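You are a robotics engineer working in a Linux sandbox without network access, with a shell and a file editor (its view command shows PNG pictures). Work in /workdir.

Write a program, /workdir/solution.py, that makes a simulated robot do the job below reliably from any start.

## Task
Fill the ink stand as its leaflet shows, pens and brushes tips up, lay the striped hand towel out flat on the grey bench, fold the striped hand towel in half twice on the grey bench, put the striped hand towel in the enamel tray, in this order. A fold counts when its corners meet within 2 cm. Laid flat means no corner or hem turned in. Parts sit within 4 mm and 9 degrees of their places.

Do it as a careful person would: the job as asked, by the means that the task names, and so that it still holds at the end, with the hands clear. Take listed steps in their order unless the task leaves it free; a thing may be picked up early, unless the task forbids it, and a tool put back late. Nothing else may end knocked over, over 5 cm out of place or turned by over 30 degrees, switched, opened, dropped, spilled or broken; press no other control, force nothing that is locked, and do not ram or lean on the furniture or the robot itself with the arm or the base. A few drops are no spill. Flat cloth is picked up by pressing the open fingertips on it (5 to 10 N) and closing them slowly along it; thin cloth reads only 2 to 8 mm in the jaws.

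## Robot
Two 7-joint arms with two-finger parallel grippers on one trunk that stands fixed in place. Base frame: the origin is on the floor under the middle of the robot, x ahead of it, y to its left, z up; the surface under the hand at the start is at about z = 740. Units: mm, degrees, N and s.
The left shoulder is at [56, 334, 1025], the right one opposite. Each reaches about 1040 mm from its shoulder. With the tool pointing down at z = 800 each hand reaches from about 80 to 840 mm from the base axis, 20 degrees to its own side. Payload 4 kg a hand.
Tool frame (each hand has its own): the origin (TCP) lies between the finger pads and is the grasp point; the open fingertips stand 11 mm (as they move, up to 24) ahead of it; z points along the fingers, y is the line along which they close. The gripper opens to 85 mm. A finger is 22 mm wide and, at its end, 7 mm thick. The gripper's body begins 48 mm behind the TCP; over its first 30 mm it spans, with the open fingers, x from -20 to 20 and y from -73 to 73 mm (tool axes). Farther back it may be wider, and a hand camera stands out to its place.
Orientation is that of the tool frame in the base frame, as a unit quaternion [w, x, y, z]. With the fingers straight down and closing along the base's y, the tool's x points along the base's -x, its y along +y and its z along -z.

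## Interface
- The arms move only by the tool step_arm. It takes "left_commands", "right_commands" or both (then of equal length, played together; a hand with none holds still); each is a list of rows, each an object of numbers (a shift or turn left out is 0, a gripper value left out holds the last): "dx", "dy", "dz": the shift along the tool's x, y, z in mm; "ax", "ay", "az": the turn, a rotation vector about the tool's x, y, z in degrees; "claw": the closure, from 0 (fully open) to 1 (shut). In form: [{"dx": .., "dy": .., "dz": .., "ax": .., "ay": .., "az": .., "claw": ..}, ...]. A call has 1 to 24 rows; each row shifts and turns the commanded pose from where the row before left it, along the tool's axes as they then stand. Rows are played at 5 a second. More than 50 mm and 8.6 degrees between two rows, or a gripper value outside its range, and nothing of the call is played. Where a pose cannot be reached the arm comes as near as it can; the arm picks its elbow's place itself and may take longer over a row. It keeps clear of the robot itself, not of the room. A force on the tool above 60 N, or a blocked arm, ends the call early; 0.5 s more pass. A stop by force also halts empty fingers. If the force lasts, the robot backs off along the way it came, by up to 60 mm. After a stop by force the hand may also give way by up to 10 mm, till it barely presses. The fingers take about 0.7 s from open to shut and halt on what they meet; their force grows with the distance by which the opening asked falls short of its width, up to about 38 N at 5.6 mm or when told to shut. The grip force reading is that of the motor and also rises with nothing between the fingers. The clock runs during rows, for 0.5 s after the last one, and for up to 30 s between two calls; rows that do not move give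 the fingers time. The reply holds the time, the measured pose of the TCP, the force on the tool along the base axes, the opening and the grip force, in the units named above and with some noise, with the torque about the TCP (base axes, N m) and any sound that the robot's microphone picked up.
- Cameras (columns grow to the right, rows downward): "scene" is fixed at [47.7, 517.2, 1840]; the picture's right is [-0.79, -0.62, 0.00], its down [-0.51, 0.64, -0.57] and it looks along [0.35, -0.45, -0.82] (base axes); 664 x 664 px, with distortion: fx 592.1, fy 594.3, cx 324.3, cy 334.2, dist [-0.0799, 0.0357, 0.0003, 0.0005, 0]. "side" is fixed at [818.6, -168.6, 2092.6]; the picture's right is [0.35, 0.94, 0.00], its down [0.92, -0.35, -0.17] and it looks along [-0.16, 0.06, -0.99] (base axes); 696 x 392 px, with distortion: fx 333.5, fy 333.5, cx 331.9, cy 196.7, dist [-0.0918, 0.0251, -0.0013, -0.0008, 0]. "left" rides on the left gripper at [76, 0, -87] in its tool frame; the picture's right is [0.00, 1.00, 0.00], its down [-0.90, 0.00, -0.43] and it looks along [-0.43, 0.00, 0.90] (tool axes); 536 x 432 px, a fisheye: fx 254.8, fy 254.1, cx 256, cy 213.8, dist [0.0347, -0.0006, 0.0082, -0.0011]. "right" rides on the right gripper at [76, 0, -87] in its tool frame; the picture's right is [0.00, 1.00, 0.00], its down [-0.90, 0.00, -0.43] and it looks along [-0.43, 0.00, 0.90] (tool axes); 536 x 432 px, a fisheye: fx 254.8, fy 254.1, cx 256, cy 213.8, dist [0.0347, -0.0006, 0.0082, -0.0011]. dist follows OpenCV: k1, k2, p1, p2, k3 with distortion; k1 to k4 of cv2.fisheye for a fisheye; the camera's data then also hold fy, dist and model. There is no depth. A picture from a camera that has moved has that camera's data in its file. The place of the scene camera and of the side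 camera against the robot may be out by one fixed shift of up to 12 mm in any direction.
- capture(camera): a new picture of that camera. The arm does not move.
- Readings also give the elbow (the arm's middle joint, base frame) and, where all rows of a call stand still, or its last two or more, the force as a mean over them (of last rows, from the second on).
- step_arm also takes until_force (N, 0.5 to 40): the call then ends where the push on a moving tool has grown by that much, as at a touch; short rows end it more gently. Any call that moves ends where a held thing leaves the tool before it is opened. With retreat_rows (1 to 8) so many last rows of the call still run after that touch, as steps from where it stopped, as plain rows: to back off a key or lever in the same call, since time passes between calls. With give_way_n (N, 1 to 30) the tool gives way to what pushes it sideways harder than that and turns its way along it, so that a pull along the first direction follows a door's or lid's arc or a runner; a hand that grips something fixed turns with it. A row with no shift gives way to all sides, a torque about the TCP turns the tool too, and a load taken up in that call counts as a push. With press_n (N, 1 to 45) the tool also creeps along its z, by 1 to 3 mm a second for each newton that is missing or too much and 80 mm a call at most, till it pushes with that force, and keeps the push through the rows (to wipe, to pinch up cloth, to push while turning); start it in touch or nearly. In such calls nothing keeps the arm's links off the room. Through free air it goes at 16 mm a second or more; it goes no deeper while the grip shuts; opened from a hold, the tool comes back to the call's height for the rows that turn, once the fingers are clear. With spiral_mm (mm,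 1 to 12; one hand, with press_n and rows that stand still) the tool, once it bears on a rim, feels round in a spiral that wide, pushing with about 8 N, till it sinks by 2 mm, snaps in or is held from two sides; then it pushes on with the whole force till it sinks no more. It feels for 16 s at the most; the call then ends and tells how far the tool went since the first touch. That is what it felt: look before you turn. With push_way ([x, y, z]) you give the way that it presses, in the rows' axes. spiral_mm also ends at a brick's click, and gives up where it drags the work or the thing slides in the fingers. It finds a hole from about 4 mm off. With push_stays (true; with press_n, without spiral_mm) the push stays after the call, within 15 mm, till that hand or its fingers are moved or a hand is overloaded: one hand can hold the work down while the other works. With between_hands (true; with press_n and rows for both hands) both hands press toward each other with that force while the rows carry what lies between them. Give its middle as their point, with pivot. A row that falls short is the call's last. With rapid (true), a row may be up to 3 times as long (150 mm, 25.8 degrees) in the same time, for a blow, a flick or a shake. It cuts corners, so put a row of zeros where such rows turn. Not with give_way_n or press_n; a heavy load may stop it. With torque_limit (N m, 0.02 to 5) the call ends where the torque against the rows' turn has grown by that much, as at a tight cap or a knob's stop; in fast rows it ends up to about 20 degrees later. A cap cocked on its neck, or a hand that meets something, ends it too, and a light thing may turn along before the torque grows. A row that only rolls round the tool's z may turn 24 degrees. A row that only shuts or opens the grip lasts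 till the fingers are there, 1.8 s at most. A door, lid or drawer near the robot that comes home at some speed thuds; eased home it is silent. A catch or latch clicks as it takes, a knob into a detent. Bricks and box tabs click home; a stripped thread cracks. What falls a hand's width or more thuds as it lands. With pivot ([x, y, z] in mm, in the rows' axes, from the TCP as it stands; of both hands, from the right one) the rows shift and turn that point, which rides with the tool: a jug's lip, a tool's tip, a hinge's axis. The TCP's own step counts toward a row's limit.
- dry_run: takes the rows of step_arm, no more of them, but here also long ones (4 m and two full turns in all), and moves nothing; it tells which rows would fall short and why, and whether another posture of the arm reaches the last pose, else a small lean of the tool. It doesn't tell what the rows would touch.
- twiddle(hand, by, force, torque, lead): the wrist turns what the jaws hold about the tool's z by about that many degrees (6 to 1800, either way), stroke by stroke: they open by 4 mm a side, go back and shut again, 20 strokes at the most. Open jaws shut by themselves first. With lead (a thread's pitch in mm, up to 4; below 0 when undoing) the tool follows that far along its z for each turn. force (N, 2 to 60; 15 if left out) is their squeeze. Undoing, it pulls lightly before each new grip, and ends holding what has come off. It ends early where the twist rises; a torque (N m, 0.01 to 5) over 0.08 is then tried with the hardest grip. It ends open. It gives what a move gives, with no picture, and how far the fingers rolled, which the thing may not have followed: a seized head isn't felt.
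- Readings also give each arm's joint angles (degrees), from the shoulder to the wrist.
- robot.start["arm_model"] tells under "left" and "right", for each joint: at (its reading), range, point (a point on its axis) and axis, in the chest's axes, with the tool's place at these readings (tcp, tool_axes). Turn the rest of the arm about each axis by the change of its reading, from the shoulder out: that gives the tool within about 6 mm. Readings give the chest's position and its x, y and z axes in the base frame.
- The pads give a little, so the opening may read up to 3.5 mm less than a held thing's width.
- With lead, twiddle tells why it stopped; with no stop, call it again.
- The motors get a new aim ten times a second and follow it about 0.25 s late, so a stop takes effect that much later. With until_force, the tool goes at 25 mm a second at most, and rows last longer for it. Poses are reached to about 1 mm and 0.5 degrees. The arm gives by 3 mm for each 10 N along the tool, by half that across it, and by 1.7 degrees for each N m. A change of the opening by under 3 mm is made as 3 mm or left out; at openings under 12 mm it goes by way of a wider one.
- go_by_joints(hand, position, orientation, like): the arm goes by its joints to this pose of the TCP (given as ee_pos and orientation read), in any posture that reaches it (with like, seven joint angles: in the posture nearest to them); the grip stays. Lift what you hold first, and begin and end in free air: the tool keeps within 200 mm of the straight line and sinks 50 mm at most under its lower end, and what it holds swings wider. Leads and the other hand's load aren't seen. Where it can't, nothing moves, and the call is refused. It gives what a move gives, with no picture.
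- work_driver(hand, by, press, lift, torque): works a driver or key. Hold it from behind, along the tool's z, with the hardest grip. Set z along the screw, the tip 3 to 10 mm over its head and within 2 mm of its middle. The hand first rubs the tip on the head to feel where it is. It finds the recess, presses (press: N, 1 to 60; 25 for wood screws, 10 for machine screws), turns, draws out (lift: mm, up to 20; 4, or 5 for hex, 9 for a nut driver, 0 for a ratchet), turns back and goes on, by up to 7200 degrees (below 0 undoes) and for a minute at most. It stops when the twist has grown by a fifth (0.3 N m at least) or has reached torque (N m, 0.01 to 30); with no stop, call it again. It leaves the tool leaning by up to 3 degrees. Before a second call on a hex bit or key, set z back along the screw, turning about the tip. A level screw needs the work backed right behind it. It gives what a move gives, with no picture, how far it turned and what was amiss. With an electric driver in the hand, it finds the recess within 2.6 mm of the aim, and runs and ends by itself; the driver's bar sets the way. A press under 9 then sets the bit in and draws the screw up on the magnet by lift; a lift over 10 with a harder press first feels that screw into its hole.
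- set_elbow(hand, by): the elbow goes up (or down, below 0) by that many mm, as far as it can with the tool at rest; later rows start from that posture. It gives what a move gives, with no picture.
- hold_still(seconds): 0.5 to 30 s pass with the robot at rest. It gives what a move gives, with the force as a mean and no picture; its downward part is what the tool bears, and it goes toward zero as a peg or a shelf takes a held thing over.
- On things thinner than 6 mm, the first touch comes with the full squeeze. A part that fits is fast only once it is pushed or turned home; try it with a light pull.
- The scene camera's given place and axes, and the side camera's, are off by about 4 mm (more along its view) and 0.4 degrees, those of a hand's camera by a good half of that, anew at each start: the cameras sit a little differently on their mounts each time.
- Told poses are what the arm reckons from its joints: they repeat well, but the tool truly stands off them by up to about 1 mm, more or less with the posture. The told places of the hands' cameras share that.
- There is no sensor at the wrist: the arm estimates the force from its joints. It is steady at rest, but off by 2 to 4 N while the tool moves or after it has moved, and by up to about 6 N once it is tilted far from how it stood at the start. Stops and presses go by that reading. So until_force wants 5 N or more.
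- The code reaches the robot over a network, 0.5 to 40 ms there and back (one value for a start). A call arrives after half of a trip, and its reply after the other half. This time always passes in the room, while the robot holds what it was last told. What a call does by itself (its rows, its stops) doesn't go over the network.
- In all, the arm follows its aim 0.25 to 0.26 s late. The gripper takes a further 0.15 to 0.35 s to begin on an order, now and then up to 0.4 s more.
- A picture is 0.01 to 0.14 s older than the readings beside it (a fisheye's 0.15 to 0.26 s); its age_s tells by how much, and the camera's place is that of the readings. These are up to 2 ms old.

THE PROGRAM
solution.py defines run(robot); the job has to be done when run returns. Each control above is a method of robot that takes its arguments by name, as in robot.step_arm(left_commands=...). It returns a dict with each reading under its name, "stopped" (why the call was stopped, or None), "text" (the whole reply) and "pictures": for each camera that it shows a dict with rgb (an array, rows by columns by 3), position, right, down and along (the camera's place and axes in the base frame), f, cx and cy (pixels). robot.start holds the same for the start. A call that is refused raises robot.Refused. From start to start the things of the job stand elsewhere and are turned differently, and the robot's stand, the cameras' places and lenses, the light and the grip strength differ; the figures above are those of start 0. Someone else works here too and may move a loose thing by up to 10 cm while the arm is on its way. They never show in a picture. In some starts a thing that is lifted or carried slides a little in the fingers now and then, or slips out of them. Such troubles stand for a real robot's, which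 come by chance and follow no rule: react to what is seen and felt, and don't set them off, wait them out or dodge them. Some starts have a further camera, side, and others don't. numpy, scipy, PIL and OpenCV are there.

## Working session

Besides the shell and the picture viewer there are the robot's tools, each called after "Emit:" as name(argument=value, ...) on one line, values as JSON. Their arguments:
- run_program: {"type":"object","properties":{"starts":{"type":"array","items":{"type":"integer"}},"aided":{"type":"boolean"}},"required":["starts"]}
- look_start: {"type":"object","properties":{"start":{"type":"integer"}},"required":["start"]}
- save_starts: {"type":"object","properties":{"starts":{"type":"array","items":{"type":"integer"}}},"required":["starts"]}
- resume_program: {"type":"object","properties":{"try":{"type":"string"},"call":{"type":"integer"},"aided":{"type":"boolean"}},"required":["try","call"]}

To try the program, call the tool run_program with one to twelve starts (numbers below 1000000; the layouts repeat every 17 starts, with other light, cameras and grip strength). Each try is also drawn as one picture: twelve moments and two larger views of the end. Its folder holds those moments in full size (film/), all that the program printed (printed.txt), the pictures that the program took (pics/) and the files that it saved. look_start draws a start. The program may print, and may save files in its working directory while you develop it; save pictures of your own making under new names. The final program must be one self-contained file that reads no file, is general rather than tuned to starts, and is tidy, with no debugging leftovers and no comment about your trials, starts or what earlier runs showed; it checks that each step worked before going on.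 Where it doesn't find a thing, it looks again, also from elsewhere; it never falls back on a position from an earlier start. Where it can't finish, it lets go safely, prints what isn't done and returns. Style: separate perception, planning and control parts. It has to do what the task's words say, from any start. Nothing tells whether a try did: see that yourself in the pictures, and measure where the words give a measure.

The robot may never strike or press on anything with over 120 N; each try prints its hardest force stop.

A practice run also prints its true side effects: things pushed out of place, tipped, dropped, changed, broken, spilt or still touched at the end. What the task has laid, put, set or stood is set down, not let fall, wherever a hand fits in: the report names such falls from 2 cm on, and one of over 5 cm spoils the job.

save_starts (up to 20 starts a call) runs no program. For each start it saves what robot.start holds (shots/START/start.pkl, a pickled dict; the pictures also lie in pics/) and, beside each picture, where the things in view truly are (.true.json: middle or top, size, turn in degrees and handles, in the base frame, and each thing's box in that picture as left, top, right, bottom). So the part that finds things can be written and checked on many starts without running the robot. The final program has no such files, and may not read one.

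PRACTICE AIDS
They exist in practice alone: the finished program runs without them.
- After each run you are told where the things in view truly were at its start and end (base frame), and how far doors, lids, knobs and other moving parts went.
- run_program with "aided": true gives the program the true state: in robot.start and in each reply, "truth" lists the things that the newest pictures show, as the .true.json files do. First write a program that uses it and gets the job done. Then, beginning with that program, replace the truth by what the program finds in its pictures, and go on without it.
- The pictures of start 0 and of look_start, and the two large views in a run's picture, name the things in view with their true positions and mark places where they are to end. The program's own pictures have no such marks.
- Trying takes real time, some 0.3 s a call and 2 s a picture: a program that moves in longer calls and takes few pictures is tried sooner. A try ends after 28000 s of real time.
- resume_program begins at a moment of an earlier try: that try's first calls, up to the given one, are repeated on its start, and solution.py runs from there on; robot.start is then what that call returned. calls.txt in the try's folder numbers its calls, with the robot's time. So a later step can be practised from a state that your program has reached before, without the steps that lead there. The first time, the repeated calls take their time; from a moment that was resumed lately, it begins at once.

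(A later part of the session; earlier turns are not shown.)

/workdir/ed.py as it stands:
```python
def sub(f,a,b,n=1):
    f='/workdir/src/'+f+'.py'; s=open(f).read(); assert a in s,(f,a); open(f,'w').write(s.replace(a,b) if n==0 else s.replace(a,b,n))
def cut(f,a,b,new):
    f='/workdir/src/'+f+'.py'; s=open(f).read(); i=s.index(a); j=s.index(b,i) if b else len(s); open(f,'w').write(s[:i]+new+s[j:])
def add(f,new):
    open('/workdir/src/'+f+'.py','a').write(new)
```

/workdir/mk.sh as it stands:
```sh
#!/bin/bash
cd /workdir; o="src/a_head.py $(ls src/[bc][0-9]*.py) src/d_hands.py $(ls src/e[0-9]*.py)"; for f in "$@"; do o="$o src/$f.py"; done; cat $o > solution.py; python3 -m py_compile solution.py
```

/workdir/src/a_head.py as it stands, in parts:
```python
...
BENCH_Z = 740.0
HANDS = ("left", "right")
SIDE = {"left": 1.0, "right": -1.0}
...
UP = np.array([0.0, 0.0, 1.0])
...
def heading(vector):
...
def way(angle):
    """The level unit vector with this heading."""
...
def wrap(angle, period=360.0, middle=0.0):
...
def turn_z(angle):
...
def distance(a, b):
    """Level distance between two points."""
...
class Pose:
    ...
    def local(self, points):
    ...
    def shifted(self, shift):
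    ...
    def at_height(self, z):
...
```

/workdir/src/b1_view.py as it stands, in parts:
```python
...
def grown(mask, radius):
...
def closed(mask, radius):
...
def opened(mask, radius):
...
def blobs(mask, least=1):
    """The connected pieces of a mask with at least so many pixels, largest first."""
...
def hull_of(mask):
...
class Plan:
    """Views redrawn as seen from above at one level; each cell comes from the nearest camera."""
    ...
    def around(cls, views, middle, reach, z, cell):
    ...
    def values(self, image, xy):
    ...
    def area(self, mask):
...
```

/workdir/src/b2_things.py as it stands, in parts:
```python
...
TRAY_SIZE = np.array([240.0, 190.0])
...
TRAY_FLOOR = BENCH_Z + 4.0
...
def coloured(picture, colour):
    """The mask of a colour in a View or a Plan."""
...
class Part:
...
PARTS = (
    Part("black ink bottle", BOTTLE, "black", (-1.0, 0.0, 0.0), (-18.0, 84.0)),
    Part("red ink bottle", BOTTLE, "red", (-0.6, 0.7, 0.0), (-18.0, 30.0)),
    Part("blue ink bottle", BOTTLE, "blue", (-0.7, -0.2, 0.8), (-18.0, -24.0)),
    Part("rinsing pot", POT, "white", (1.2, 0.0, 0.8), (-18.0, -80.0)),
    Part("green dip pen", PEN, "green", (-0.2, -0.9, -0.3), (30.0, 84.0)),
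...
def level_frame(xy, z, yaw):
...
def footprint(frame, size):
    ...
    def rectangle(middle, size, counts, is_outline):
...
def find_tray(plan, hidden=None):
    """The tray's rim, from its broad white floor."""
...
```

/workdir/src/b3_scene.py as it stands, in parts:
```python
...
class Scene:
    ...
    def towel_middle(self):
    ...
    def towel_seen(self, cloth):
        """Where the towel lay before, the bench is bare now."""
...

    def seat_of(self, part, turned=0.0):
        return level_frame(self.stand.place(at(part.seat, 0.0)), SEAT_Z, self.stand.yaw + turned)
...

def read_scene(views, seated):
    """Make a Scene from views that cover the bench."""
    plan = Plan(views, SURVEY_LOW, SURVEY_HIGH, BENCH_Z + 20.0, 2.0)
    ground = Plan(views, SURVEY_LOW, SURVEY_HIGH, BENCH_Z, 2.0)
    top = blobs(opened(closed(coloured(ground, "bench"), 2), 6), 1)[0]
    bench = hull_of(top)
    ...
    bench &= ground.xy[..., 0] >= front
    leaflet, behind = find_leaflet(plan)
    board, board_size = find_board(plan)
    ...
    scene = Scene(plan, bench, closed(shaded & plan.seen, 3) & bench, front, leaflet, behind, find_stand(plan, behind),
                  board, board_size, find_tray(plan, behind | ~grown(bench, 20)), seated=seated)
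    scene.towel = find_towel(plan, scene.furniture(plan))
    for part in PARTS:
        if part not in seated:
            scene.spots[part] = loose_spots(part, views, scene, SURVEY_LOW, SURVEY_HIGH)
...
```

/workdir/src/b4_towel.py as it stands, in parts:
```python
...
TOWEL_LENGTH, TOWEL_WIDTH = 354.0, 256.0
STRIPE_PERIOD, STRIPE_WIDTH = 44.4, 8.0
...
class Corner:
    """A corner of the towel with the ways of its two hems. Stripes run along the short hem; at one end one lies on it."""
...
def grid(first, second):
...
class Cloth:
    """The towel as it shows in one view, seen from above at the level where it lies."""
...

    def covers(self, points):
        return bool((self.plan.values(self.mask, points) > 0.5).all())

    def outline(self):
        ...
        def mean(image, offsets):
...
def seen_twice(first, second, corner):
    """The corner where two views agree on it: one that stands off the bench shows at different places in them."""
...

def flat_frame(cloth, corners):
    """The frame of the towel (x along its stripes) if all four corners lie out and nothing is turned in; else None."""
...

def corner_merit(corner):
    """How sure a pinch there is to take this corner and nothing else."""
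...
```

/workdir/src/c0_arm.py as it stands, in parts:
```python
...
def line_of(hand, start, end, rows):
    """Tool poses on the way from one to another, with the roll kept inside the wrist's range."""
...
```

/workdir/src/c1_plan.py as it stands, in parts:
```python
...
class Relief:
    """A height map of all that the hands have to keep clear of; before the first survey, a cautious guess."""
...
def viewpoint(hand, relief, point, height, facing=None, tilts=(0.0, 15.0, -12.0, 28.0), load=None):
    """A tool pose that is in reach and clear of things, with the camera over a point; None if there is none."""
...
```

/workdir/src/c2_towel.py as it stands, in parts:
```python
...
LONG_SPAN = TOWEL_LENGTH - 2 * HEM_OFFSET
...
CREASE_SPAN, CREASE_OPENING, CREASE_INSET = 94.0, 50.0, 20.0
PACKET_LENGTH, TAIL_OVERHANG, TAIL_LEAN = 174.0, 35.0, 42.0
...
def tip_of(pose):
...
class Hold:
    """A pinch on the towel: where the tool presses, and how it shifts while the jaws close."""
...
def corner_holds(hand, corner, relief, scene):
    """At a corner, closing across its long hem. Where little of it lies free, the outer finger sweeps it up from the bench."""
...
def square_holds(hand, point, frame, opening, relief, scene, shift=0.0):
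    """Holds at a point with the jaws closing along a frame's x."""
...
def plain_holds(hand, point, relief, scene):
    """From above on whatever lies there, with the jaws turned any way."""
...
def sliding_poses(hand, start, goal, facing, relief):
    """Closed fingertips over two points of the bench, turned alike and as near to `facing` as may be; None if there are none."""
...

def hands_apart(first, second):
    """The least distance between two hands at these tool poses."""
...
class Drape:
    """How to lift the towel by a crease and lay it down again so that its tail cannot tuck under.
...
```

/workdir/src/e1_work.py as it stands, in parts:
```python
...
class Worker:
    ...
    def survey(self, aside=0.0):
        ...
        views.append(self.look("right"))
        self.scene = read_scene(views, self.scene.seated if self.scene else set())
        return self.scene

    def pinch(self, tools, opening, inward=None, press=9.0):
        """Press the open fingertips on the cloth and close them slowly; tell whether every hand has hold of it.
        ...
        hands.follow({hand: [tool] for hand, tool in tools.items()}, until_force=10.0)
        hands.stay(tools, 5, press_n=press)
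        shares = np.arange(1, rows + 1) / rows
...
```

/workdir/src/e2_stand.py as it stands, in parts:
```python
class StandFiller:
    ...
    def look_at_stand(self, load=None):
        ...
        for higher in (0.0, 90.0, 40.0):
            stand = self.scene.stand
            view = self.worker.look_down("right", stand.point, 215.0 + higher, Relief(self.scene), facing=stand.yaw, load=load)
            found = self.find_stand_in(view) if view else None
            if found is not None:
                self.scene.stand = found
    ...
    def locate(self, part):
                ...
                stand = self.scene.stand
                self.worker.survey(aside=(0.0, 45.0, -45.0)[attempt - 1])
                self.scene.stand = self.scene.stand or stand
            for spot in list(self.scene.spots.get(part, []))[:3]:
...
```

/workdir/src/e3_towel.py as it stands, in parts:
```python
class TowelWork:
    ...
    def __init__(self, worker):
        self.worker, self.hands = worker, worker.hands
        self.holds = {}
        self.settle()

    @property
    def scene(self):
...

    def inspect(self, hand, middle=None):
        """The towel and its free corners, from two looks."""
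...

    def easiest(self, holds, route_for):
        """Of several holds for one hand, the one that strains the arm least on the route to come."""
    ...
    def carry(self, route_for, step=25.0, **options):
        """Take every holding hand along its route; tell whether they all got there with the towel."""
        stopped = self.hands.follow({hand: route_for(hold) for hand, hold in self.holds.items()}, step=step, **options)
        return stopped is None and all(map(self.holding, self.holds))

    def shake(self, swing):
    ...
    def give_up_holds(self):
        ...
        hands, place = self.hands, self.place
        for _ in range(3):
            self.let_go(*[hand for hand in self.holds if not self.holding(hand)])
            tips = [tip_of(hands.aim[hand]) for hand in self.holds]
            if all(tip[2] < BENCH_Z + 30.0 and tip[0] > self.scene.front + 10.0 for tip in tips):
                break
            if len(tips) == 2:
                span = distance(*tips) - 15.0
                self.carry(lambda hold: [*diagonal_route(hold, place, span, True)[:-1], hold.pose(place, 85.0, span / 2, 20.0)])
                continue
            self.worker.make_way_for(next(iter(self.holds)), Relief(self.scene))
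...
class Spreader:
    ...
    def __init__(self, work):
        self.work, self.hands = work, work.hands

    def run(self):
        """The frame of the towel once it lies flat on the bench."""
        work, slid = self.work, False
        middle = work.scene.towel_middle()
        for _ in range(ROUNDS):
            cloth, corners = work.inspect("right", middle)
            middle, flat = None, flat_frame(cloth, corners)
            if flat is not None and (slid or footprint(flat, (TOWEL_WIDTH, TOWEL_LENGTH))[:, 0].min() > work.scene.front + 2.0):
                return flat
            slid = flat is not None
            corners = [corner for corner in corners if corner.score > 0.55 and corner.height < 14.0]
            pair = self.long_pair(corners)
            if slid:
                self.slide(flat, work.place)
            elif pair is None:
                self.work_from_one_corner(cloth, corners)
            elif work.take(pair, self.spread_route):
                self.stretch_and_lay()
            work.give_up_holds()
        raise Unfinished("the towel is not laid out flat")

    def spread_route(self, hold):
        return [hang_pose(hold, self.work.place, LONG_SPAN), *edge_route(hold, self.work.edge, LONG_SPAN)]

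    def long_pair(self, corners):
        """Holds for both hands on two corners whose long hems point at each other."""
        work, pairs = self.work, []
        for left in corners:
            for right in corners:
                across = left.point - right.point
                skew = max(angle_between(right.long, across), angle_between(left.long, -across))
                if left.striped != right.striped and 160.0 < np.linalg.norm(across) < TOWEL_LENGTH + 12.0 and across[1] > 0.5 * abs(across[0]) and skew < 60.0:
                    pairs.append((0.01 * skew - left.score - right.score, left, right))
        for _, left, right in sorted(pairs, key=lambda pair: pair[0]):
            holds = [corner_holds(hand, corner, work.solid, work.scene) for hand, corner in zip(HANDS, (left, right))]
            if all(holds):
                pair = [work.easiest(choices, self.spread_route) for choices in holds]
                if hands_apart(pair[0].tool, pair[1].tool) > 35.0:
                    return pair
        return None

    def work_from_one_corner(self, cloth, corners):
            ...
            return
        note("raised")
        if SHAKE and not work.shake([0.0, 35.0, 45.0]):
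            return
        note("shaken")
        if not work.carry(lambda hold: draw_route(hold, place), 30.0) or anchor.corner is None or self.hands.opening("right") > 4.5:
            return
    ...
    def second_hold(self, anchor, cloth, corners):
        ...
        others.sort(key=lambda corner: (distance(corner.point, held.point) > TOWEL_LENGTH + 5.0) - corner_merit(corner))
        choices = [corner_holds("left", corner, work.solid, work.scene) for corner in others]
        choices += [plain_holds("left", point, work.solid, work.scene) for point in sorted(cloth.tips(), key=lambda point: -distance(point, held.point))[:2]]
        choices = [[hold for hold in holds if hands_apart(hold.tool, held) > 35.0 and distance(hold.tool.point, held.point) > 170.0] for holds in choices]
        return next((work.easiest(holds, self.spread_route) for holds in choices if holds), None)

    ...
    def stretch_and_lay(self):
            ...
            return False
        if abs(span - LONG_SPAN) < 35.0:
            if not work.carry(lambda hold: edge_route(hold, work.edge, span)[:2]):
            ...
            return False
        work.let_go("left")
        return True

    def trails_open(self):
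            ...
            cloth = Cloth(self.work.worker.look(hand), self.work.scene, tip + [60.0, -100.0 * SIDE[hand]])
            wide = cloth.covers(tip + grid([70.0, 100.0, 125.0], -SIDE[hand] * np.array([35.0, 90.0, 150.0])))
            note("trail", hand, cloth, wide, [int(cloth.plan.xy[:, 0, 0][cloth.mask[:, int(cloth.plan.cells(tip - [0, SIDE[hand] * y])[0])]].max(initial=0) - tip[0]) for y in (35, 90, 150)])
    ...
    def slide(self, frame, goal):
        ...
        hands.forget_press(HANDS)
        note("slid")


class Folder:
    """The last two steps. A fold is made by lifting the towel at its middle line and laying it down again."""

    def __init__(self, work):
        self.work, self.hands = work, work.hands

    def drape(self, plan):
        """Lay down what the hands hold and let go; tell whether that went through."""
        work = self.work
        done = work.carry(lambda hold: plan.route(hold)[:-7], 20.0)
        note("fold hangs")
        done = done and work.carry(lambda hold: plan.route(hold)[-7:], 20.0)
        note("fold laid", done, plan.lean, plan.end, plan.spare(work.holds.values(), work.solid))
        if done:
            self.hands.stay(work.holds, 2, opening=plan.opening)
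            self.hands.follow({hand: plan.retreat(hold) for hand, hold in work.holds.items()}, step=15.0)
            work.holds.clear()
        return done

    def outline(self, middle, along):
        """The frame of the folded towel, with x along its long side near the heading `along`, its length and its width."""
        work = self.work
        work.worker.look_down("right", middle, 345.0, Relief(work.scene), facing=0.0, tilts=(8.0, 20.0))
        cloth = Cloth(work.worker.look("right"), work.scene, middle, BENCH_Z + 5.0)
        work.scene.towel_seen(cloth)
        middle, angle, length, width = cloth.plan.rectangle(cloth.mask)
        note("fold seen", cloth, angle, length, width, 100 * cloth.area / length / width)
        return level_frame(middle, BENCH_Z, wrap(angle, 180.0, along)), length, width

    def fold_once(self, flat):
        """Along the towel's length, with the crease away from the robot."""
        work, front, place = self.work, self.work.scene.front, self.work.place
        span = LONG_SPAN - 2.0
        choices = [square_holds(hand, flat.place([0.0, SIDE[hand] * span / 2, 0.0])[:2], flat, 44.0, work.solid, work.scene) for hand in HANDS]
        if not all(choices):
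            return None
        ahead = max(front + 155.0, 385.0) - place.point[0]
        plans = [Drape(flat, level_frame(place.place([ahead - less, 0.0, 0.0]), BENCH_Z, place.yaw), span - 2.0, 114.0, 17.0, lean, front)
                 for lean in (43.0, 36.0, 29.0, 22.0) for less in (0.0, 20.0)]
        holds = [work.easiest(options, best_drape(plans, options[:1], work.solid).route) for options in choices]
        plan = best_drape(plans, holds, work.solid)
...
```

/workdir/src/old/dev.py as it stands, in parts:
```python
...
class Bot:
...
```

```bash
cd /workdir; for r in 029 030 031; do echo == $r; grep '^\*' runs/$r*/log.txt | grep -v strain | cut -c1-200 | head -14; done; grep -n -A22 'def find_tray' src/b2_things.py; grep -n -A16 'def find_towel' src/b2_things.py;  grep -n -A22 'def coloured' src/b2_things.py
```

```text
== 029
* {'near': 20, 'far': 14, 'op': 50, 'tl': 22, 'tr': 14}
* start w85.1 tip [ 60   1 224] [  76 -186    2] [ 62 168   3] [ 62 175   1] [  79 -182    1] meet [  5   7 354 357 361 350] top 5 0.52
* lean 22.0
* #9 t191 took {'left': (3.1, None), 'right': (4.8, None)} l->c1:156 r->c1:191 | open 0.45 top 34 z [1 3 1 1]
* closed w4.8 tip [182  -1  14] [  76 -164    1] [ 65 148   3] [ 65 155   1] [  82 -166    1] meet [  6   7 312 321 319 314] top 34 0.45
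* True 3.1
* hangs w4.8 tip [183  -1 194] [ 74 -10  31] [66  8 39] [70  4 25] [77 -4 27] meet [ 7 15 21 10 15 20] top 210 0.06
* turned w4.5 tip [-45  13 194] [-54 132  33] [-41 128  35] [-43 129  24] [-46 119  27] meet [16 11 13 10 14 13] top 206 0.06
* edge w4.5 tip [  0  13 103] [-17 134 -57] [ -7 131 -56] [ -9 130 -66] [-11 122 -64] meet [15 10 10  8 12 12] top 115 0.06
* laid w4.5 tip [205  13  13] [ 44 130   5] [ 55 133   1] [ 45 130   3] [ 44 124   5] meet [ 6 10 12  6  2 14] top 28 0.24
* free w25.2 tip [239  13  88] [ 44 130   5] [ 56 133   1] [ 45 131   3] [ 45 124   5] meet [ 6 11 13  7  2 14] top 14 0.26
* around w38.1 tip [203  58  89] [ 44 130   5] [ 56 133   1] [ 45 131   3] [ 45 124   5] meet [ 6 11 13  7  2 14] top 14 0.26
* regrasp w0.0 tip [203  58  90] [ 44 130   5] [ 56 133   1] [ 45 131   3] [ 45 124   5] meet [ 6 11 13  7  2 14] top 14 0.26
* hangs w0.0 tip [206  60 198] [ 44 130   5] [ 56 133   1] [ 45 131   3] [ 45 124   5] meet [ 6 11 13  7  2 14] top 14 0.26
== 030
* {}
* #5 t166 fold seen area 0.50 -87.6 358.8 132.1 95.4 meet [  5   7 354 357 361 350] | open 0.52 top 5 z [2 3 1 1]
* #14 t194 took {'left': (3.9, None), 'right': (3.1, None)} l->c1:146 r->c1:183 | open 0.45 top 33 z [2 3 1 1]
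* #15 t199 fold hangs meet [10 21 13  5 12 20] | open 0.07 top 210 z [34 44 24 27]
* #17 t206 fold laid True 36.0 [498.  -57.4] 0.0 22.6 meet [ 5 20 18  6  5 23] | open 0.25 top 31 z [5 1 1 4]
* #25 t218 fold seen area 0.26 0.0 182.0 140.0 92.3 meet [ 5 21 19  6  5 24] | open 0.27 top 22 z [5 1 1 4]
* packet w85.1 tip [ 60   0 225] [42 48  5] [58 58  1] [39 49  1] [39 43  4] meet [ 5 21 19  6  5 24] top 22 0.27
* pinched w3.6 tip [171  -9   9] [31 34  5] [45 46  1] [27 35  1] [29 28  4] meet [ 6 21 18  7  5 24] top 44 0.22
* #35 t235 took {'right': (3.6, None)} r->c1:138 | open 0.22 top 44 z [5 1 1 4]
* #38 t238 fold hangs meet [21 26 24 40 27 22] | open 0.07 top 200 z [39 15 25 26]
* #42 t249 fold laid True 0.0 [ 531.7 -343.9] 1.1 44.6 meet [18 31 17 51 34 24] | open 0.26 top 46 z [10  5  5  9]
* free w49.6 tip [48 -1 80] [-91  51   5] [-108   56    1] [-93  84   1] [-100   33    5] meet [20 31 18 51 33 24] top 34 0.28
== 031
* {}
* #5 t166 fold seen area 0.50 -87.7 358.9 132.3 95.3 meet [  5   7 354 357 361 350] | open 0.52 top 5 z [2 3 1 1]
* #11 t183 took {'right': (4.5, None)} r->c1:190 | open 0.48 top 28 z [2 3 1 1]
* #12 t185 fold tent meet [  3   6 277 280 283 274] | open 0.37 top 101 z [2 3 1 1]
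* #21 t201 fold held 4.5 4.5 meet [  3   5 268 270 273 265] | open 0.36 top 100 z [2 3 1 1]
* #22 t207 fold hangs meet [30 14 43 21 42 30] | open 0.1 top 213 z [45 48 35 34]
* #24 t213 fold laid True 36.0 [476.  -37.4] 0.0 20.9 meet [ 2 12 19 15 13 20] | open 0.23 top 42 z [5 1 2 4]
* #32 t226 fold seen area 0.26 -12.5 183.7 140.7 90.8 meet [ 4 11 21 14 15 20] | open 0.27 top 19 z [8 1 2 4]
* packet w85.1 tip [ 44   1 225] [51 95  8] [ 70 103   1] [ 59 107   2] [51 95  4] meet [ 4 11 21 14 15 20] top 19 0.27
* #40 t247 fold pushed meet [ 4 11 21 15 15 21] | open 0.27 top 18 z [8 1 2 4]
* #50 t261 fold held 3.1 meet [ 1 12 21 14 13 22] | open 0.26 top 26 z [5 1 2 4]
* #51 t264 fold hangs meet [ 10  99 116  16  20 112] | open 0.08 top 217 z [189  73 172 185]
* #53 t273 fold laid True 36.0 [ 551.7 -343.5] 1.1 6.1 meet [  4  92 107  18  17 106] | open 0.3 top 43 z [10 13  6 12]
* free w25.2 tip [93  0 92] [72 65  1] [-34  88   9] [57 74  2] [71 65  3] meet [  2  92 108  16  17 107] top 43 0.31
206:def find_tray(plan, hidden=None):
207-    """The tray's rim, from its broad white floor."""
208-    white = coloured(plan, "white") if hidden is None else coloured(plan, "white") & ~hidden
209-    white = closed(white, 10 / plan.cell) & ~grown(coloured(plan, "stripe"), 6 / plan.cell)
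210-    for piece in blobs(opened(white, 28 / plan.cell), 22000 / plan.cell ** 2):
211-        middle, angle, length, width = plan.rectangle(piece)
212-        if 205 < length < 275 and 160 < width < 225:
213-            return level_frame(middle, TRAY_TOP, angle)
214-    return None
215-
216-
217-def find_towel(plan, hidden):
218-    """The mask of the towel: the cream and blue patch that has the most stripes."""
219-    stripes = coloured(plan, "stripe") & ~hidden
220-    cloth = (coloured(plan, "cream") | stripes | coloured(plan, "white")) & ~hidden
221-    pieces = blobs(opened(closed(cloth, 4 / plan.cell), 4 / plan.cell), 3000 / plan.cell ** 2)
222-    best = max(pieces, key=lambda piece: (piece & stripes).sum(), default=None)
223-    if best is None or plan.area(best & stripes) < 200:
224-        return None
225-    return ndimage.binary_fill_holes(best)
226-
227-
228-def whiteness(tones):
217:def find_towel(plan, hidden):
218-    """The mask of the towel: the cream and blue patch that has the most stripes."""
219-    stripes = coloured(plan, "stripe") & ~hidden
220-    cloth = (coloured(plan, "cream") | stripes | coloured(plan, "white")) & ~hidden
221-    pieces = blobs(opened(closed(cloth, 4 / plan.cell), 4 / plan.cell), 3000 / plan.cell ** 2)
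222-    best = max(pieces, key=lambda piece: (piece & stripes).sum(), default=None)
223-    if best is None or plan.area(best & stripes) < 200:
224-        return None
225-    return ndimage.binary_fill_holes(best)
226-
227-
228-def whiteness(tones):
229-    return tones[..., 0] - np.maximum(0.0, tones[..., 1] - 0.1) - np.maximum(0.0, -tones[..., 2] - 0.07)
230-
231-
232-def rim_contrast(plan):
233-    """For each cell, how much a pot's rim around it is whiter than what lies inside and outside it."""
32:def coloured(picture, colour):
33-    """The mask of a colour in a View or a Plan."""
34-    return COLOURS[colour](*np.moveaxis(picture.tones, -1, 0)) & (picture.valid if isinstance(picture, View) else picture.seen)
35-
36-
37-def ring_points(radius, z, count=16):
38-    return np.array([at(way(angle) * radius, z) for angle in np.arange(count) * 360.0 / count])
39-
40-
41-@dataclass(frozen=True, eq=False)
42-class Shape:
43-    """A kind of part. Its frame has the origin in the middle of its foot and z along its axis."""
44-    width: float
45-    height: float
46-    pieces: tuple
47-
48-
49-def barrel(radius, low, high):
50-    return np.vstack([ring_points(radius, low), ring_points(radius, high)])
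51-
52-
53-BOTTLE = Shape(32.0, 55.0, (box_points((-16, -16, 0), (16, 16, 39)), barrel(11.0, 39.0, 55.0)))
54-POT = Shape(38.0, 52.0, (barrel(19.0, 0.0, 52.0),))
```

```bash
cd /workdir; python3 - <<'E'
exec(open('/workdir/ed.py').read())
sub('e1_work','def pinch(self, tools, opening, inward=None, press=9.0):','def pinch(self, tools, opening, inward=None):')
sub('e1_work','press_n=press','press_n=9.0',0)
sub('e1_work','''        self.scene = read_scene(views, self.scene.seated if self.scene else set())
        return self.scene
''','''        self.scene = read_scene(views, self.scene)
''')
sub('b3_scene','''def read_scene(views, seated):
    """Make a Scene from views that cover the bench."""''','''def read_scene(views, before):
    """Make a Scene from views that cover the bench. A stand or tray that is covered now is taken to be where it was `before`."""''')
sub('b3_scene','''find_tray(plan, behind | ~grown(bench, 20)), seated=seated)
''','''find_tray(plan, behind | ~grown(bench, 20)))
    if before is not None:
        scene.stand, scene.tray, scene.seated = scene.stand or before.stand, scene.tray or before.tray, before.seated
''')
sub('b3_scene','if part not in seated:','if part not in scene.seated:')
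sub('e2_stand','''                stand = self.scene.stand
                self.worker.survey(aside=(0.0, 45.0, -45.0)[attempt - 1])
                self.scene.stand = self.scene.stand or stand
''','''                self.worker.survey(aside=(0.0, 45.0, -45.0)[attempt - 1])
''')
sub('b4_towel','''    def covers(self, points):
        return bool((self.plan.values(self.mask, points) > 0.5).all())
''','''    def covered(self, points):
        """The share of these points that the towel covers, of those that are in view."""
        seen = self.plan.values(self.hidden, points) < 0.5
        return float((self.plan.values(self.mask, points)[seen] > 0.5).sum() / max(1, seen.sum()))
''')
cut('b4_towel','def flat_frame','def corner_merit','''def corner_of(frame, x, y):
    """The corner of an open towel on the side x, y (each 1 or -1) of its frame, which has x along the stripes."""
    point = frame.place([x * TOWEL_WIDTH / 2, y * TOWEL_LENGTH / 2, 0.0])[:2]
    return Corner(point, -y * frame.axes[:2, 1], -x * frame.axes[:2, 0], False, 1.0, 0.0, 78.0)


def open_frame(cloth, corners):
    """If the towel lies open but for a corner or so: its frame, and the sides of the corners that do not lie out."""
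    corners = [corner for corner in corners if corner.score > 0.55 and corner.height < 20.0]
    middles = [corner.inside(TOWEL_LENGTH / 2, TOWEL_WIDTH / 2) for corner in corners]
    corners = max(([corner for corner, other in zip(corners, middles) if distance(middle, other) < 35.0] for middle in middles), key=len, default=[])
    if len(corners) < 2:
        return None, []
    points = np.array([corner.point for corner in corners])
    rough = level_frame(corners[0].inside(TOWEL_LENGTH / 2, TOWEL_WIDTH / 2), BENCH_Z, wrap(heading(corners[0].short), 180.0))
    sides = np.sign(rough.local(np.c_[points, np.zeros(len(points))])[:, :2])

    def misses(guess):
        return (guess[:2] + sides * [TOWEL_WIDTH / 2, TOWEL_LENGTH / 2] @ turn_z(guess[2])[:2, :2].T - points).ravel()

    fit = least_squares(misses, [*rough.point[:2], rough.yaw], loss="soft_l1", f_scale=3.0)
    frame = level_frame(fit.x[:2], BENCH_Z, fit.x[2])
    inside = grid(np.linspace(-0.48, 0.48, 20) * TOWEL_WIDTH, np.linspace(-0.48, 0.48, 28) * TOWEL_LENGTH)
    if cloth.covered(frame.point[:2] + inside @ frame.axes[:2, :2].T) < 0.95:
        return None, []
    found = {tuple(side) for side, miss in zip(sides, fit.fun.reshape(-1, 2)) if np.linalg.norm(miss) < 12.0}
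    return frame, [(x, y) for x in (1, -1) for y in (1, -1) if (x, y) not in found]


@dataclass
class Folded:
    """The outline of the folded towel: a frame with x along its long side, its size, and how much of that it fills."""
    frame: Pose
    length: float
    width: float
    filled: float

    @classmethod
    def of(cls, cloth, along):
        if not cloth.mask.any():
            return None
        middle, angle, length, width = cloth.plan.rectangle(cloth.mask)
        return cls(level_frame(middle, BENCH_Z, wrap(angle, 180.0, along)), length, width, cloth.area / (length * width))

    def measures(self, length, spare):
        """Whether it is so long and half as wide as the towel: layers that miss each other make it larger."""
        return -12.0 < self.length - length < spare and -8.0 < self.width - TOWEL_WIDTH / 2 < spare and self.filled > 0.86


def lies_in_tray(cloth, tray):
    """Whether the stripes show inside the tray alone, on a patch the size of the folded towel."""
    stripes = opened((cloth.stripe > 0.6) & cloth.mask, 1)
    if cloth.plan.area(stripes) < 2.0 * STRIPE_WIDTH * TOWEL_WIDTH / 2:
        return False
    _, _, length, width = cloth.plan.rectangle(stripes)
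    outside = stripes & ~cloth.plan.inside(footprint(tray, TRAY_SIZE))
    return bool(cloth.plan.area(outside) < 60.0 and length < 200.0 and width < 160.0)


''')
sub('c2_towel','def hands_apart','''def sweeping_poses(hand, corner, facing, relief):
    """From the towel out over a corner, as far as there is room."""
    choices = (sliding_poses(hand, corner.inside(55.0, 55.0), corner.inside(end, end), facing, relief) for end in (-4.0, 4.0, 12.0))
    return next((poses for poses in choices if poses is not None), None)


def hands_apart''')
cut('e3_towel','    def inspect(self','    def easiest','''    def find(self):
        """The towel and its free corners. Where it does not show, the whole bench is looked over again."""
        for aside in (0.0, 45.0, -45.0):
            middle = self.scene.towel_middle()
            if middle is not None:
                cloth, corners = self.inspect("right", middle if distance(middle, self.place.point) > 70.0 else self.place.point[:2])
                if cloth.area > 0.15 * TOWEL_LENGTH * TOWEL_WIDTH:
                    return cloth, corners
            self.worker.survey(aside)
            self.settle()
        raise Unfinished("the towel was not found on the bench")

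    def inspect(self, hand, middle):
        """The towel and its free corners, from two looks."""
        cloths = []
        if not self.holds:
            self.worker.make_way_for(hand, Relief(self.scene))
        for aside in (70.0, -20.0):
            pose = viewpoint(hand, self.solid, middle + [0.0, aside * SIDE[hand]], 345.0, 0.0, tilts=(8.0, 20.0))
            if pose is not None:
                self.worker.reach(hand, pose, Relief(self.scene), opening=85.0)
            cloths.append(Cloth(self.worker.look(hand), self.scene, middle))
        corners = [seen_twice(first, second, corner) for first, second in zip(cloths, cloths[::-1]) for corner in first.corners()]
        corners.sort(key=lambda corner: -corner.score)
        corners = [corner for index, corner in enumerate(corners) if all(distance(corner.point, other.point) > 15.0 for other in corners[:index])]
        self.scene.towel_seen(cloths[-1])
        note("inspect", hand, cloths[-1], corners)
        return cloths[-1], corners

''')
sub('e3_towel','''        self.holds = {}
        self.settle()
''','''        self.holds = {}
        worker.survey()
        self.settle()
''')
sub('e3_towel','''        stopped = self.hands.follow({hand: route_for(hold) for hand, hold in self.holds.items()}, step=step, **options)
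''','''        stopped = self.hands.follow({hand: route_for(hold) for hand, hold in self.holds.items()}, step=step, **options)
        self.scene.towel_moved(self.place)
''')
sub('b3_scene','    def seat_of','''    def towel_moved(self, place):
        """Till it is seen again, the towel is taken to lie about a place."""
        if self.towel is not None:
            self.bare |= grown(self.towel, 8) & self.bench
        self.towel = self.plan.inside(footprint(place, (200.0, 260.0)))

    def seat_of''')
cut('e3_towel','''    def run(self):
        """The frame of the towel once''','    def spread_route','''    def run(self):
        """The frame of the towel once it lies flat on the bench."""
        work, slides, sweeps = self.work, 0, 0
        for _ in range(14):
            cloth, corners = work.find()
            frame, missing = open_frame(cloth, corners)
            note("open", frame, missing)
            if frame is not None:
                outline, wanted = (footprint(each, (TOWEL_WIDTH, TOWEL_LENGTH)) for each in (frame, work.place))
                off = np.linalg.norm(outline - wanted, axis=1).max()
                if slides < 2 and off < 130.0 and (outline[:, 0].min() < work.scene.front + 2.0 or (missing and off > 22.0)):
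                    self.slide(frame, work.place)
                    slides += 1
                    continue
                if not missing:
                    return frame
                if sweeps < len(missing):
                    self.sweep_out(frame, *missing[sweeps % len(missing)])
                    sweeps += 1
                    continue
                corners = self.hem_with(frame, *missing[0])
            slides = sweeps = 0
            corners = [corner for corner in corners if corner.score > 0.55 and corner.height < 14.0]
            pair = self.long_pair(corners)
            if pair is None:
                self.work_from_one_corner(cloth, corners)
            elif work.take(pair, self.spread_route):
                self.stretch_and_lay()
            work.give_up_holds()
        raise Unfinished("the towel is not laid out flat")

    @staticmethod
    def hem_with(frame, x, y):
        """The ends of a long hem, of which the one at y is turned in. Laid anew over the bench's edge, a corner that
        was turned under is scraped open or comes to lie on top."""
        turned, other = corner_of(frame, x, y), corner_of(frame, x, -y)
        turned.point, turned.striped = turned.inside(36.0, 0.0), True
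        return [turned, other]

''')
sub('e3_towel','''        for _ in range(3):
            second = self.second_hold(anchor, *work.inspect("left"))
            if second is None:
                return
            if not work.take([second], self.spread_route):
                work.let_go(*work.holds.keys() & {"left"})
            elif not self.stretch_and_lay():
                return
''','''        self.diagonal_end = None
        for _ in range(3):
            second = self.second_hold(anchor, *work.inspect("left", place.point[:2]))
            if second is None:
                return
            if not work.take([second], self.spread_route):
                work.let_go(*work.holds.keys() & {"left"})
            elif not self.stretch_and_lay():
                return
''')
sub('e3_towel','''        note("raised")
        if SHAKE and not work.shake([0.0, 35.0, 45.0]):
            return
        note("shaken")
''','')
sub('e3_towel','''        self.work, self.hands = work, work.hands

    def run(self):
        """The frame of the towel once''','''        self.work, self.hands = work, work.hands
        self.diagonal_end = None

    def run(self):
        """The frame of the towel once''')
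cut('e3_towel','        choices = [corner_holds("left", corner','        return next((work.easiest(holds, self.spread_route)','''        tips = sorted(cloth.tips(), key=lambda point: -distance(point, held.point))
        if self.diagonal_end is not None:
            others = [corner for corner in others if distance(corner.point, self.diagonal_end) > 75.0]
            tips = [point for point in tips if distance(point, self.diagonal_end) > 75.0]
        choices = [corner_holds("left", corner, work.solid, work.scene) for corner in others]
        choices += [plain_holds("left", point, work.solid, work.scene) for point in tips[:2]]
        choices = [[hold for hold in holds if hands_apart(hold.tool, held) > 35.0 and distance(hold.tool.point, held.point) > 170.0] for holds in choices]
''')
sub('e3_towel','if abs(span - LONG_SPAN) < 35.0:','if -55.0 < span - LONG_SPAN < 35.0:')
sub('e3_towel','''        work.let_go("left")
        return True
''','''        self.diagonal_end = tip_of(self.hands.aim["left"]) if span > LONG_SPAN + 35.0 else None
        work.let_go("left")
        return True
''')
sub('e3_towel','''wide = cloth.covers(tip + grid([70.0, 100.0, 125.0], -SIDE[hand] * np.array([35.0, 90.0, 150.0])))''','''wide = cloth.covered(tip + grid([50.0, 65.0, 80.0], -SIDE[hand] * np.array([35.0, 90.0, 150.0]))) > 0.9''')
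sub('e3_towel','''        note("slid")
''','''        note("slid")

    def sweep_out(self, frame, x, y):
        """One hand pins the towel while the other strokes outward just above it, to turn back a corner that lies on top."""
        work, hands = self.work, self.hands
        hand, other = HANDS if y > 0 else HANDS[::-1]
        pin = frame.place([0.0, -y * (TOWEL_LENGTH / 2 - 60.0), 0.0])
        poses = {other: sliding_poses(other, pin, pin, 0.0, work.solid), hand: sweeping_poses(hand, corner_of(frame, x, y), 0.0, work.solid)}
        for each in HANDS[::-1]:
            if poses[each] is None or not work.worker.reach(each, poses[each][0].shifted(UP * 25.0), work.solid, opening=0.0, then=poses[each]):
                return
        for each in (other, hand):
            hands.move(each, poses[each][0].shifted(-UP * 8.0), until_force=7.0)
        start, end = (pose.at_height(hands.pose(hand).point[2] + 2.0) for pose in poses[hand])
        hands.move(hand, start, end, step=10.0)
        hands.follow({each: [hands.aim[each].shifted(UP * 40.0)] for each in HANDS}, step=20.0)
        note("swept")
''')
cut('e3_towel','class Folder',None,'''class Folder:
    """The last two steps. A fold is made by lifting the towel at its middle line and laying it down again."""

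    def __init__(self, work):
        self.work, self.hands = work, work.hands

    def run(self, flat):
        """Tell whether the towel lies in the tray, folded twice."""
        strip = self.fold_once(flat)
        if strip is None or not strip.measures(TOWEL_LENGTH, 16.0):
            return False
        packet = self.fold_again(strip)
        return packet is not None and packet.measures(PACKET_LENGTH, 24.0) and self.put_in_tray(packet)

    def drape(self, plan):
        """Lay down what the hands hold and let go; tell whether that went through."""
        work = self.work
        done = work.carry(lambda hold: plan.route(hold)[:-7], 20.0)
        note("fold hangs")
        done = done and work.carry(lambda hold: plan.route(hold)[-7:], 20.0)
        note("fold laid", done, plan.lean, plan.end, plan.spare(work.holds.values(), work.solid))
        if done:
            self.hands.stay(work.holds, 2, opening=plan.opening)
            self.hands.follow({hand: plan.retreat(hold) for hand, hold in work.holds.items()}, step=15.0)
            work.holds.clear()
        return done

    def look_down(self, point):
        work = self.work
        return work.worker.look_down("right", point, 345.0, Relief(work.scene), facing=0.0, tilts=(8.0, 20.0)) or work.worker.look("right")

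    def outline(self, middle, along):
        """The folded towel as it lies about `middle`, with its long side near the heading `along`."""
        cloth = Cloth(self.look_down(middle), self.work.scene, middle[:2], BENCH_Z + 5.0)
        self.work.scene.towel_seen(cloth)
        folded = Folded.of(cloth, along)
        note("fold seen", cloth, folded and folded.frame, folded and folded.length, folded and folded.width, folded and 100 * folded.filled)
        return folded

    def fold_once(self, flat):
        """Along the towel's length, with the crease away from the robot."""
        work, front, place = self.work, self.work.scene.front, self.work.place
        span = LONG_SPAN - 2.0
        choices = [square_holds(hand, flat.place([0.0, SIDE[hand] * span / 2, 0.0])[:2], flat, 44.0, work.solid, work.scene) for hand in HANDS]
        if not all(choices):
            return None
        ahead = max(front + 155.0, 385.0) - place.point[0]
        plans = [Drape(flat, level_frame(place.place([ahead - less, 0.0, 0.0]), BENCH_Z, place.yaw), span - 2.0, 114.0, 17.0, lean, front)
                 for lean in (43.0, 36.0, 29.0, 22.0) for less in (0.0, 20.0)]
        holds = [work.easiest(options, best_drape(plans, options[:1], work.solid).route) for options in choices]
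        plan = best_drape(plans, holds, work.solid)
        return self.outline(plan.end.place([-50.0, 0.0, 0.0]), 90.0) if work.take(holds, plan.route) and self.drape(plan) else None

    def fold_again(self, strip):
        """Across the strip; the hands turn it in the air, so that this crease too ends away from the robot."""
        work, front = self.work, self.work.scene.front
        crease = strip.frame.shifted(strip.frame.axes[:, 1] * (strip.width / 2 - CREASE_INSET - CREASE_SPAN / 2))
        holds, side = crease_holds(crease, work.solid), max(work.place.point[1], -55.0)
        plan = best_drape([Drape(crease, level_frame((front + PACKET_LENGTH + 4.0, side + aside), BENCH_Z, 0.0), CREASE_SPAN, 165.0, 25.0, lean, front)
                           for lean in (36.0, 29.0, 22.0, 15.0) for aside in (0.0, 30.0)], holds, work.solid)
        return self.outline(plan.end.place([-75.0, 0.0, 0.0]), 0.0) if work.take(holds, plan.route) and self.drape(plan) else None

    def push(self, packet):
        """Push the folded towel by its crease till its open end stands over the bench's front edge."""
        work, hands = self.work, self.hands
        start, end = pushing_poses(packet.frame, packet.length, work.scene.front)
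        if work.worker.travel("right", start.shifted(UP * 30.0), work.solid, opening=60.0, then=[start, end]):
            hands.move("right", start, until_force=8.0)
            hands.stay(["right"], 3, press_n=5.0)
            hands.move("right", end.at_height(hands.aim["right"].point[2]), step=6.0, press_n=5.0)
            hands.move("right", hands.aim["right"].shifted([12.0, 0.0, 8.0]), hands.aim["right"].shifted([14.0, 0.0, 45.0]), step=15.0)
            hands.forget_press(["right"])

    def look_at_tray(self):
        """Update the tray's frame from a look at it, or else from a survey."""
        work = self.work
        for aside in (0.0, 45.0, -45.0):
            tray = work.scene.tray
            if tray is not None:
                tray = find_tray(Plan.around([self.look_down(tray.point)], tray.point, 250.0, BENCH_Z + 20.0, 2.0))
            if tray is not None:
                work.scene.tray = tray
                return
            work.worker.survey(aside)
        if work.scene.tray is None:
            raise Unfinished("the enamel tray was not found")

    def put_in_tray(self, packet):
        """The folded towel is carried by its open end, so that its layers cannot shift."""
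        work, front = self.work, self.work.scene.front
        self.look_at_tray()
        for _ in range(4):
            if packet.frame.place([packet.length / 2, 0.0, 0.0])[0] > front + PACKET_LENGTH - TAIL_OVERHANG + 10.0:
                self.push(packet)
            elif self.carry_to_tray(packet.frame.point[1] - np.tan(np.radians(packet.frame.yaw)) * (packet.frame.point[0] - front)):
                tray = work.scene.tray
                cloth = Cloth(self.look_down(tray.point), work.scene, tray.point[:2], TRAY_FLOOR + 8.0, tray=True)
                note("fold seen", cloth, "in tray", tray, lies_in_tray(cloth, tray))
                return lies_in_tray(cloth, tray)
            elif work.holds:
                return False
            packet = self.outline(packet.frame.point, 0.0)
            if packet is None or abs(packet.frame.yaw) > 30.0 or packet.filled < 0.8:
                return False
        return False

    def carry_to_tray(self, side):
        """Take the overhanging end at y = `side`, and lay the towel along the tray."""
        work, hands, tray, front = self.work, self.hands, self.work.scene.tray, self.work.scene.front
        hold, yaw = Hold("right", None, 76.0, np.zeros(2)), wrap(tray.yaw, 180.0)
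        *approach, shut = tail_route(hold, level_frame((front, side), BENCH_Z, 0.0))
        plan = best_drape([Drape(level_frame((front + 30.0, side), BENCH_Z, 0.0), level_frame(tray.point[:2] + way(yaw) * 68.0, TRAY_FLOOR, yaw), 0.0, 165.0, 25.0, lean, front)
                           for lean in (36.0, 29.0, 22.0, 15.0)], [hold], work.solid)
        if not work.worker.travel("right", approach[0], Relief(work.scene), opening=hold.opening, then=[*approach[1:], *plan.route(hold)[:1]]):
            return False
        if hands.move("right", *approach[1:3], step=15.0) is None and hands.move("right", approach[3], step=8.0) is None:
            hands.play({"right": line_of("right", approach[3], shut, 8) + [shut] * 2}, np.r_[np.linspace(hold.opening, 0.0, 8), 0.0, 0.0])
            note("fold held", hands.opening("right"))
            if 0.5 < hands.opening("right") < 30.0:
                work.holds["right"] = hold
                return self.drape(plan)
        hands.move("right", approach[1], approach[0], step=15.0, opening=hold.opening)
        return False
''')
open('/workdir/src/y4.py','w').write('''LIMIT=430
def run(robot):
    global SPY
    SPY=robot=Spy(robot); W=robot.worker=Worker(robot)
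    try:
        work=TowelWork(W); W.scene.seated=set(PARTS); work.settle(); log('* place',work.place.point,work.place.yaw,W.scene.front)
        for _ in range(3):
            flat=Spreader(work).run(); log('* FLAT')
            if Folder(work).run(flat): log('* DONE'); break
            log('* REDO'); work.give_up_holds()
    except Unfinished as e: log('* UNFINISHED',e)
    except TimeoutError: log('* LIMIT')
    except Exception:
        import traceback; log('* CRASH', traceback.format_exc())
''')
E
cat > t1.py <<'E'
exec(open('tl.py').read())
import types
def scene_of(run,start):
    vs=views(run,start); return read_scene(vs[:3],None), vs
for run,start,ns in ((24,46,(58,61)),(24,32,(60,63)),(24,15,(145,148)),(24,11,(105,108))):
    sc,vs=scene_of(run,start); print(start,[v.rec['n'] for v in vs if v.rec['hand']=='right'])
    cl=[Cloth(v,sc,np.array([sc.front+140,sc.stand.point[1]+50])) for v in vs if v.rec['n'] in ns]
    if len(cl)<2: continue
    corners=[seen_twice(a,b,c) for a,b in zip(cl,cl[::-1]) for c in a.corners()]; corners.sort(key=lambda c:-c.score)
    corners=[c for i,c in enumerate(corners) if all(distance(c.point,o.point)>15 for o in corners[:i])]
    f,m=open_frame(cl[-1],corners); print(f and (f.point,f.yaw),m,np.mean(cl[-1].view.rec['T']['striped hand towel']['own_corners'],0))
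E
python3 t1.py; grep -n -A3 'def footprint' src/b2_things.py
```

```text
46 [6, 10, 13, 16, 45, 58, 61, 128, 131, 141, 145]
(array([ 378.5 , -150.44,  740.  ]), -4.76261142265377) [(1, 1)] [ 370.25 -158.75  744.5 ]
32 [6, 10, 13, 16, 47, 60, 63, 77, 91, 104]
(array([449.59, -32.17, 740.  ]), 4.705918106885366) [] [451.  -35.5 741. ]
15 [6, 10, 13, 16, 98, 101, 132, 145, 148, 163]
(array([448.18, -41.48, 740.  ]), 2.035660332788468) [] [445.25 -45.   744.75]
11 [6, 10, 13, 16, 45, 94, 105, 108, 130, 133, 160, 164]
None [] [311.5  -83.   746.25]
85:def footprint(frame, size):
86-    return frame.place(np.array([[1, 1, 0], [-1, 1, 0], [-1, -1, 0], [1, -1, 0]]) * at(np.asarray(size) / 2, 0))[:, :2]
87-
88-
```

```bash
cd /workdir; ./mk.sh z_log y4; python3 -m pyflakes solution.py 2>&1 | head
```

```text
python3.13: No module named pyflakes
```

Emit:
resume_program(try="024_start46", call=61, aided=true)

```text
start 46: the program ran to its end; ended at 167 s after 40 calls; force stops 0; side effects: none; picture: runs/033_start46/film.png
truly, at the start (base frame, mm): ink stand middle [623.0, -165.0, 753.0], turned -69.0 degrees; black ink bottle middle [591.0, 140.0, 776.0], turned 116.0 degrees; red ink bottle middle [540.0, 236.0, 776.0], turned -74.0 degrees; blue ink bottle middle [592.0, -7.0, 767.0], turned -11.0 degrees; rinsing pot middle [654.0, 29.0, 766.0], turned 82.0 degrees; green dip pen middle [400.0, 164.0, 764.0], turned 0.0 degrees; orange dip pen middle [314.0, 164.0, 764.0], turned 0.0 degrees; purple ink brush middle [443.0, 164.0, 764.0], turned 0.0 degrees; yellow ink brush middle [357.0, 164.0, 764.0], turned 0.0 degrees; striped hand towel middle [462.0, -104.0, 760.0], its own corners [[391.0, -171.0, 741.0], [400.0, -34.0,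 741.0], [478.0, -16.0, 762.0], [503.0, -235.0, 742.0]], 33% lying open; grey bench top [636.0, -166.0, 740.0], turned -90.0 degrees; towel tray top [419.0, -461.0, 744.0], turned -103.0 degrees; pen board middle [446.0, 164.0, 749.0], turned -90.0 degrees; ink stand leaflet middle [844.0, -142.0, 873.0], turned -94.0 degrees; enamel tray middle [419.0, -461.0, 752.0], turned -103.0 degrees
truly, at the end (base frame, mm): ink stand middle [623.0, -165.0, 753.0], turned -69.0 degrees; black ink bottle middle [591.0, 140.0, 776.0], turned 116.0 degrees; red ink bottle middle [540.0, 236.0, 776.0], turned -74.0 degrees; blue ink bottle middle [592.0, -7.0, 767.0], turned -11.0 degrees; rinsing pot middle [654.0, 29.0, 766.0], turned 82.0 degrees; green dip pen middle [400.0, 164.0, 764.0], turned 0.0 degrees; orange dip pen middle [314.0, 164.0, 764.0], turned 0.0 degrees; purple ink brush middle [443.0, 164.0, 764.0], turned 0.0 degrees; yellow ink brush middle [357.0, 164.0, 764.0], turned 0.0 degrees; striped hand towel middle [379.0, -152.0, 741.0], its own corners [[491.0, -338.0, 748.0], [488.0, -17.0, 741.0], [265.0, 35.0, 749.0], [237.0, -315.0, 740.0]], 100% lying open; grey bench top [636.0, -166.0, 740.0], turned -90.0 degrees; towel tray top [419.0, -461.0, 744.0], turned -103.0 degrees; pen board middle [446.0, 164.0, 749.0], turned -90.0 degrees
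```

```bash
cd /workdir; grep '^\*' runs/033*/log.txt | grep -v strain | cut -c1-200; tail -5 runs/033*/log.txt | cut -c1-200
```

```text
* place [ 636.  -314.9  740. ] 0.0 498.0
* UNFINISHED the towel was not found on the bench
  #36 cap right survey<find wall 99
  #37 t164 L 6 [ 380.6  490.7 1080. ] w84.8 F [ 0.2 -1.4  1.4]  
  #38 t166 R 7 [ 422.5 -114.6 1075.7] w85.3 F [0.3 0.1 0.4]  
  #40 cap right survey<find wall 110
* UNFINISHED the towel was not found on the bench
```

```bash
cd /workdir; python3 - <<'E'
exec(open('/workdir/ed.py').read())
cut('b3_scene','    top = blobs(opened(closed(coloured(ground','    leaflet, behind = find_leaflet','''    bench, front = find_bench(ground, before)
''')
sub('b3_scene','def read_scene','''def find_bench(plan, before):
    """The mask of the bench's top and the x of its front edge, which things may hide in part."""
    grey = opened(closed(coloured(plan, "bench"), 2), 6)
    bench = hull_of(blobs(grey, 1)[0]) if before is None else grown(before.bench, 4)
    columns = (grey & bench).any(0) & (np.abs(plan.xy[0, :, 1] - plan.xy[bench][:, 1].mean()) < 450.0)
    front = float(np.percentile(plan.xy[(grey & bench)[:, columns].argmax(0), 0, 0], 30))
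    return (bench if before is None else before.bench) & (plan.xy[..., 0] >= front), front


def read_scene''')
E
cat > t1.py <<'E'
exec(open('tl.py').read())
for run,start in [(33,46)]+[(24,s) for s in (11,12,15,28,29,32,45,46,49)]+[(18,1),(15,14)]:
    try: vs=views(run,start,lambda r:r['tag'].startswith('survey') or r['n']<11)
    except Exception as e: print(e); continue
    sc=None; o=[]
    for k in range(0,len(vs)-2,3):
        sc=read_scene(vs[k:k+3],sc); o.append((sc.front, sc.towel is not None, sc.tray is not None, sc.stand is not None))
    t=[v.rec['T']['grey bench']['top'] for v in vs if 'grey bench' in v.rec['T']]
    print(run,start,t[0][0]-390 if t else None,o)
E
python3 t1.py
```

```text
33 46 246.0 [(250.0, True, True, True), (248.0, True, True, True), (250.0, True, True, True), (248.0, True, True, True)]
24 11 196.0 [(194.0, True, True, True)]
24 12 246.0 [(242.0, True, True, True)]
24 15 296.0 [(300.0, True, True, True)]
24 28 196.0 [(200.0, True, True, True)]
24 29 246.0 [(250.0, True, True, True)]
24 32 296.0 [(296.0, True, True, True)]
24 45 196.0 [(200.0, True, True, True)]
24 46 246.0 [(248.0, True, True, True)]
24 49 None []
18 1 196.0 [(198.0, True, True, True), (198.0, True, True, True), (198.0, True, True, True), (198.0, True, True, True)]
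15 14 196.0 [(196.0, True, True, True), (198.0, True, True, True)]
```

```bash
cd /workdir; ./mk.sh z_log y4; cat > lg.sh <<'E'
#!/bin/bash
# lg.sh run [start] : starred log lines
for d in /workdir/runs/$1_start${2:-*}; do echo "== $(basename $d)"; grep -A${A:-0} '^\*' $d/log.txt | grep -v '^--' | grep -v "strain\|${X:-zzzz}" | cut -c1-${W:-185}; done
E
chmod +x lg.sh
```

```text
(no output)
```

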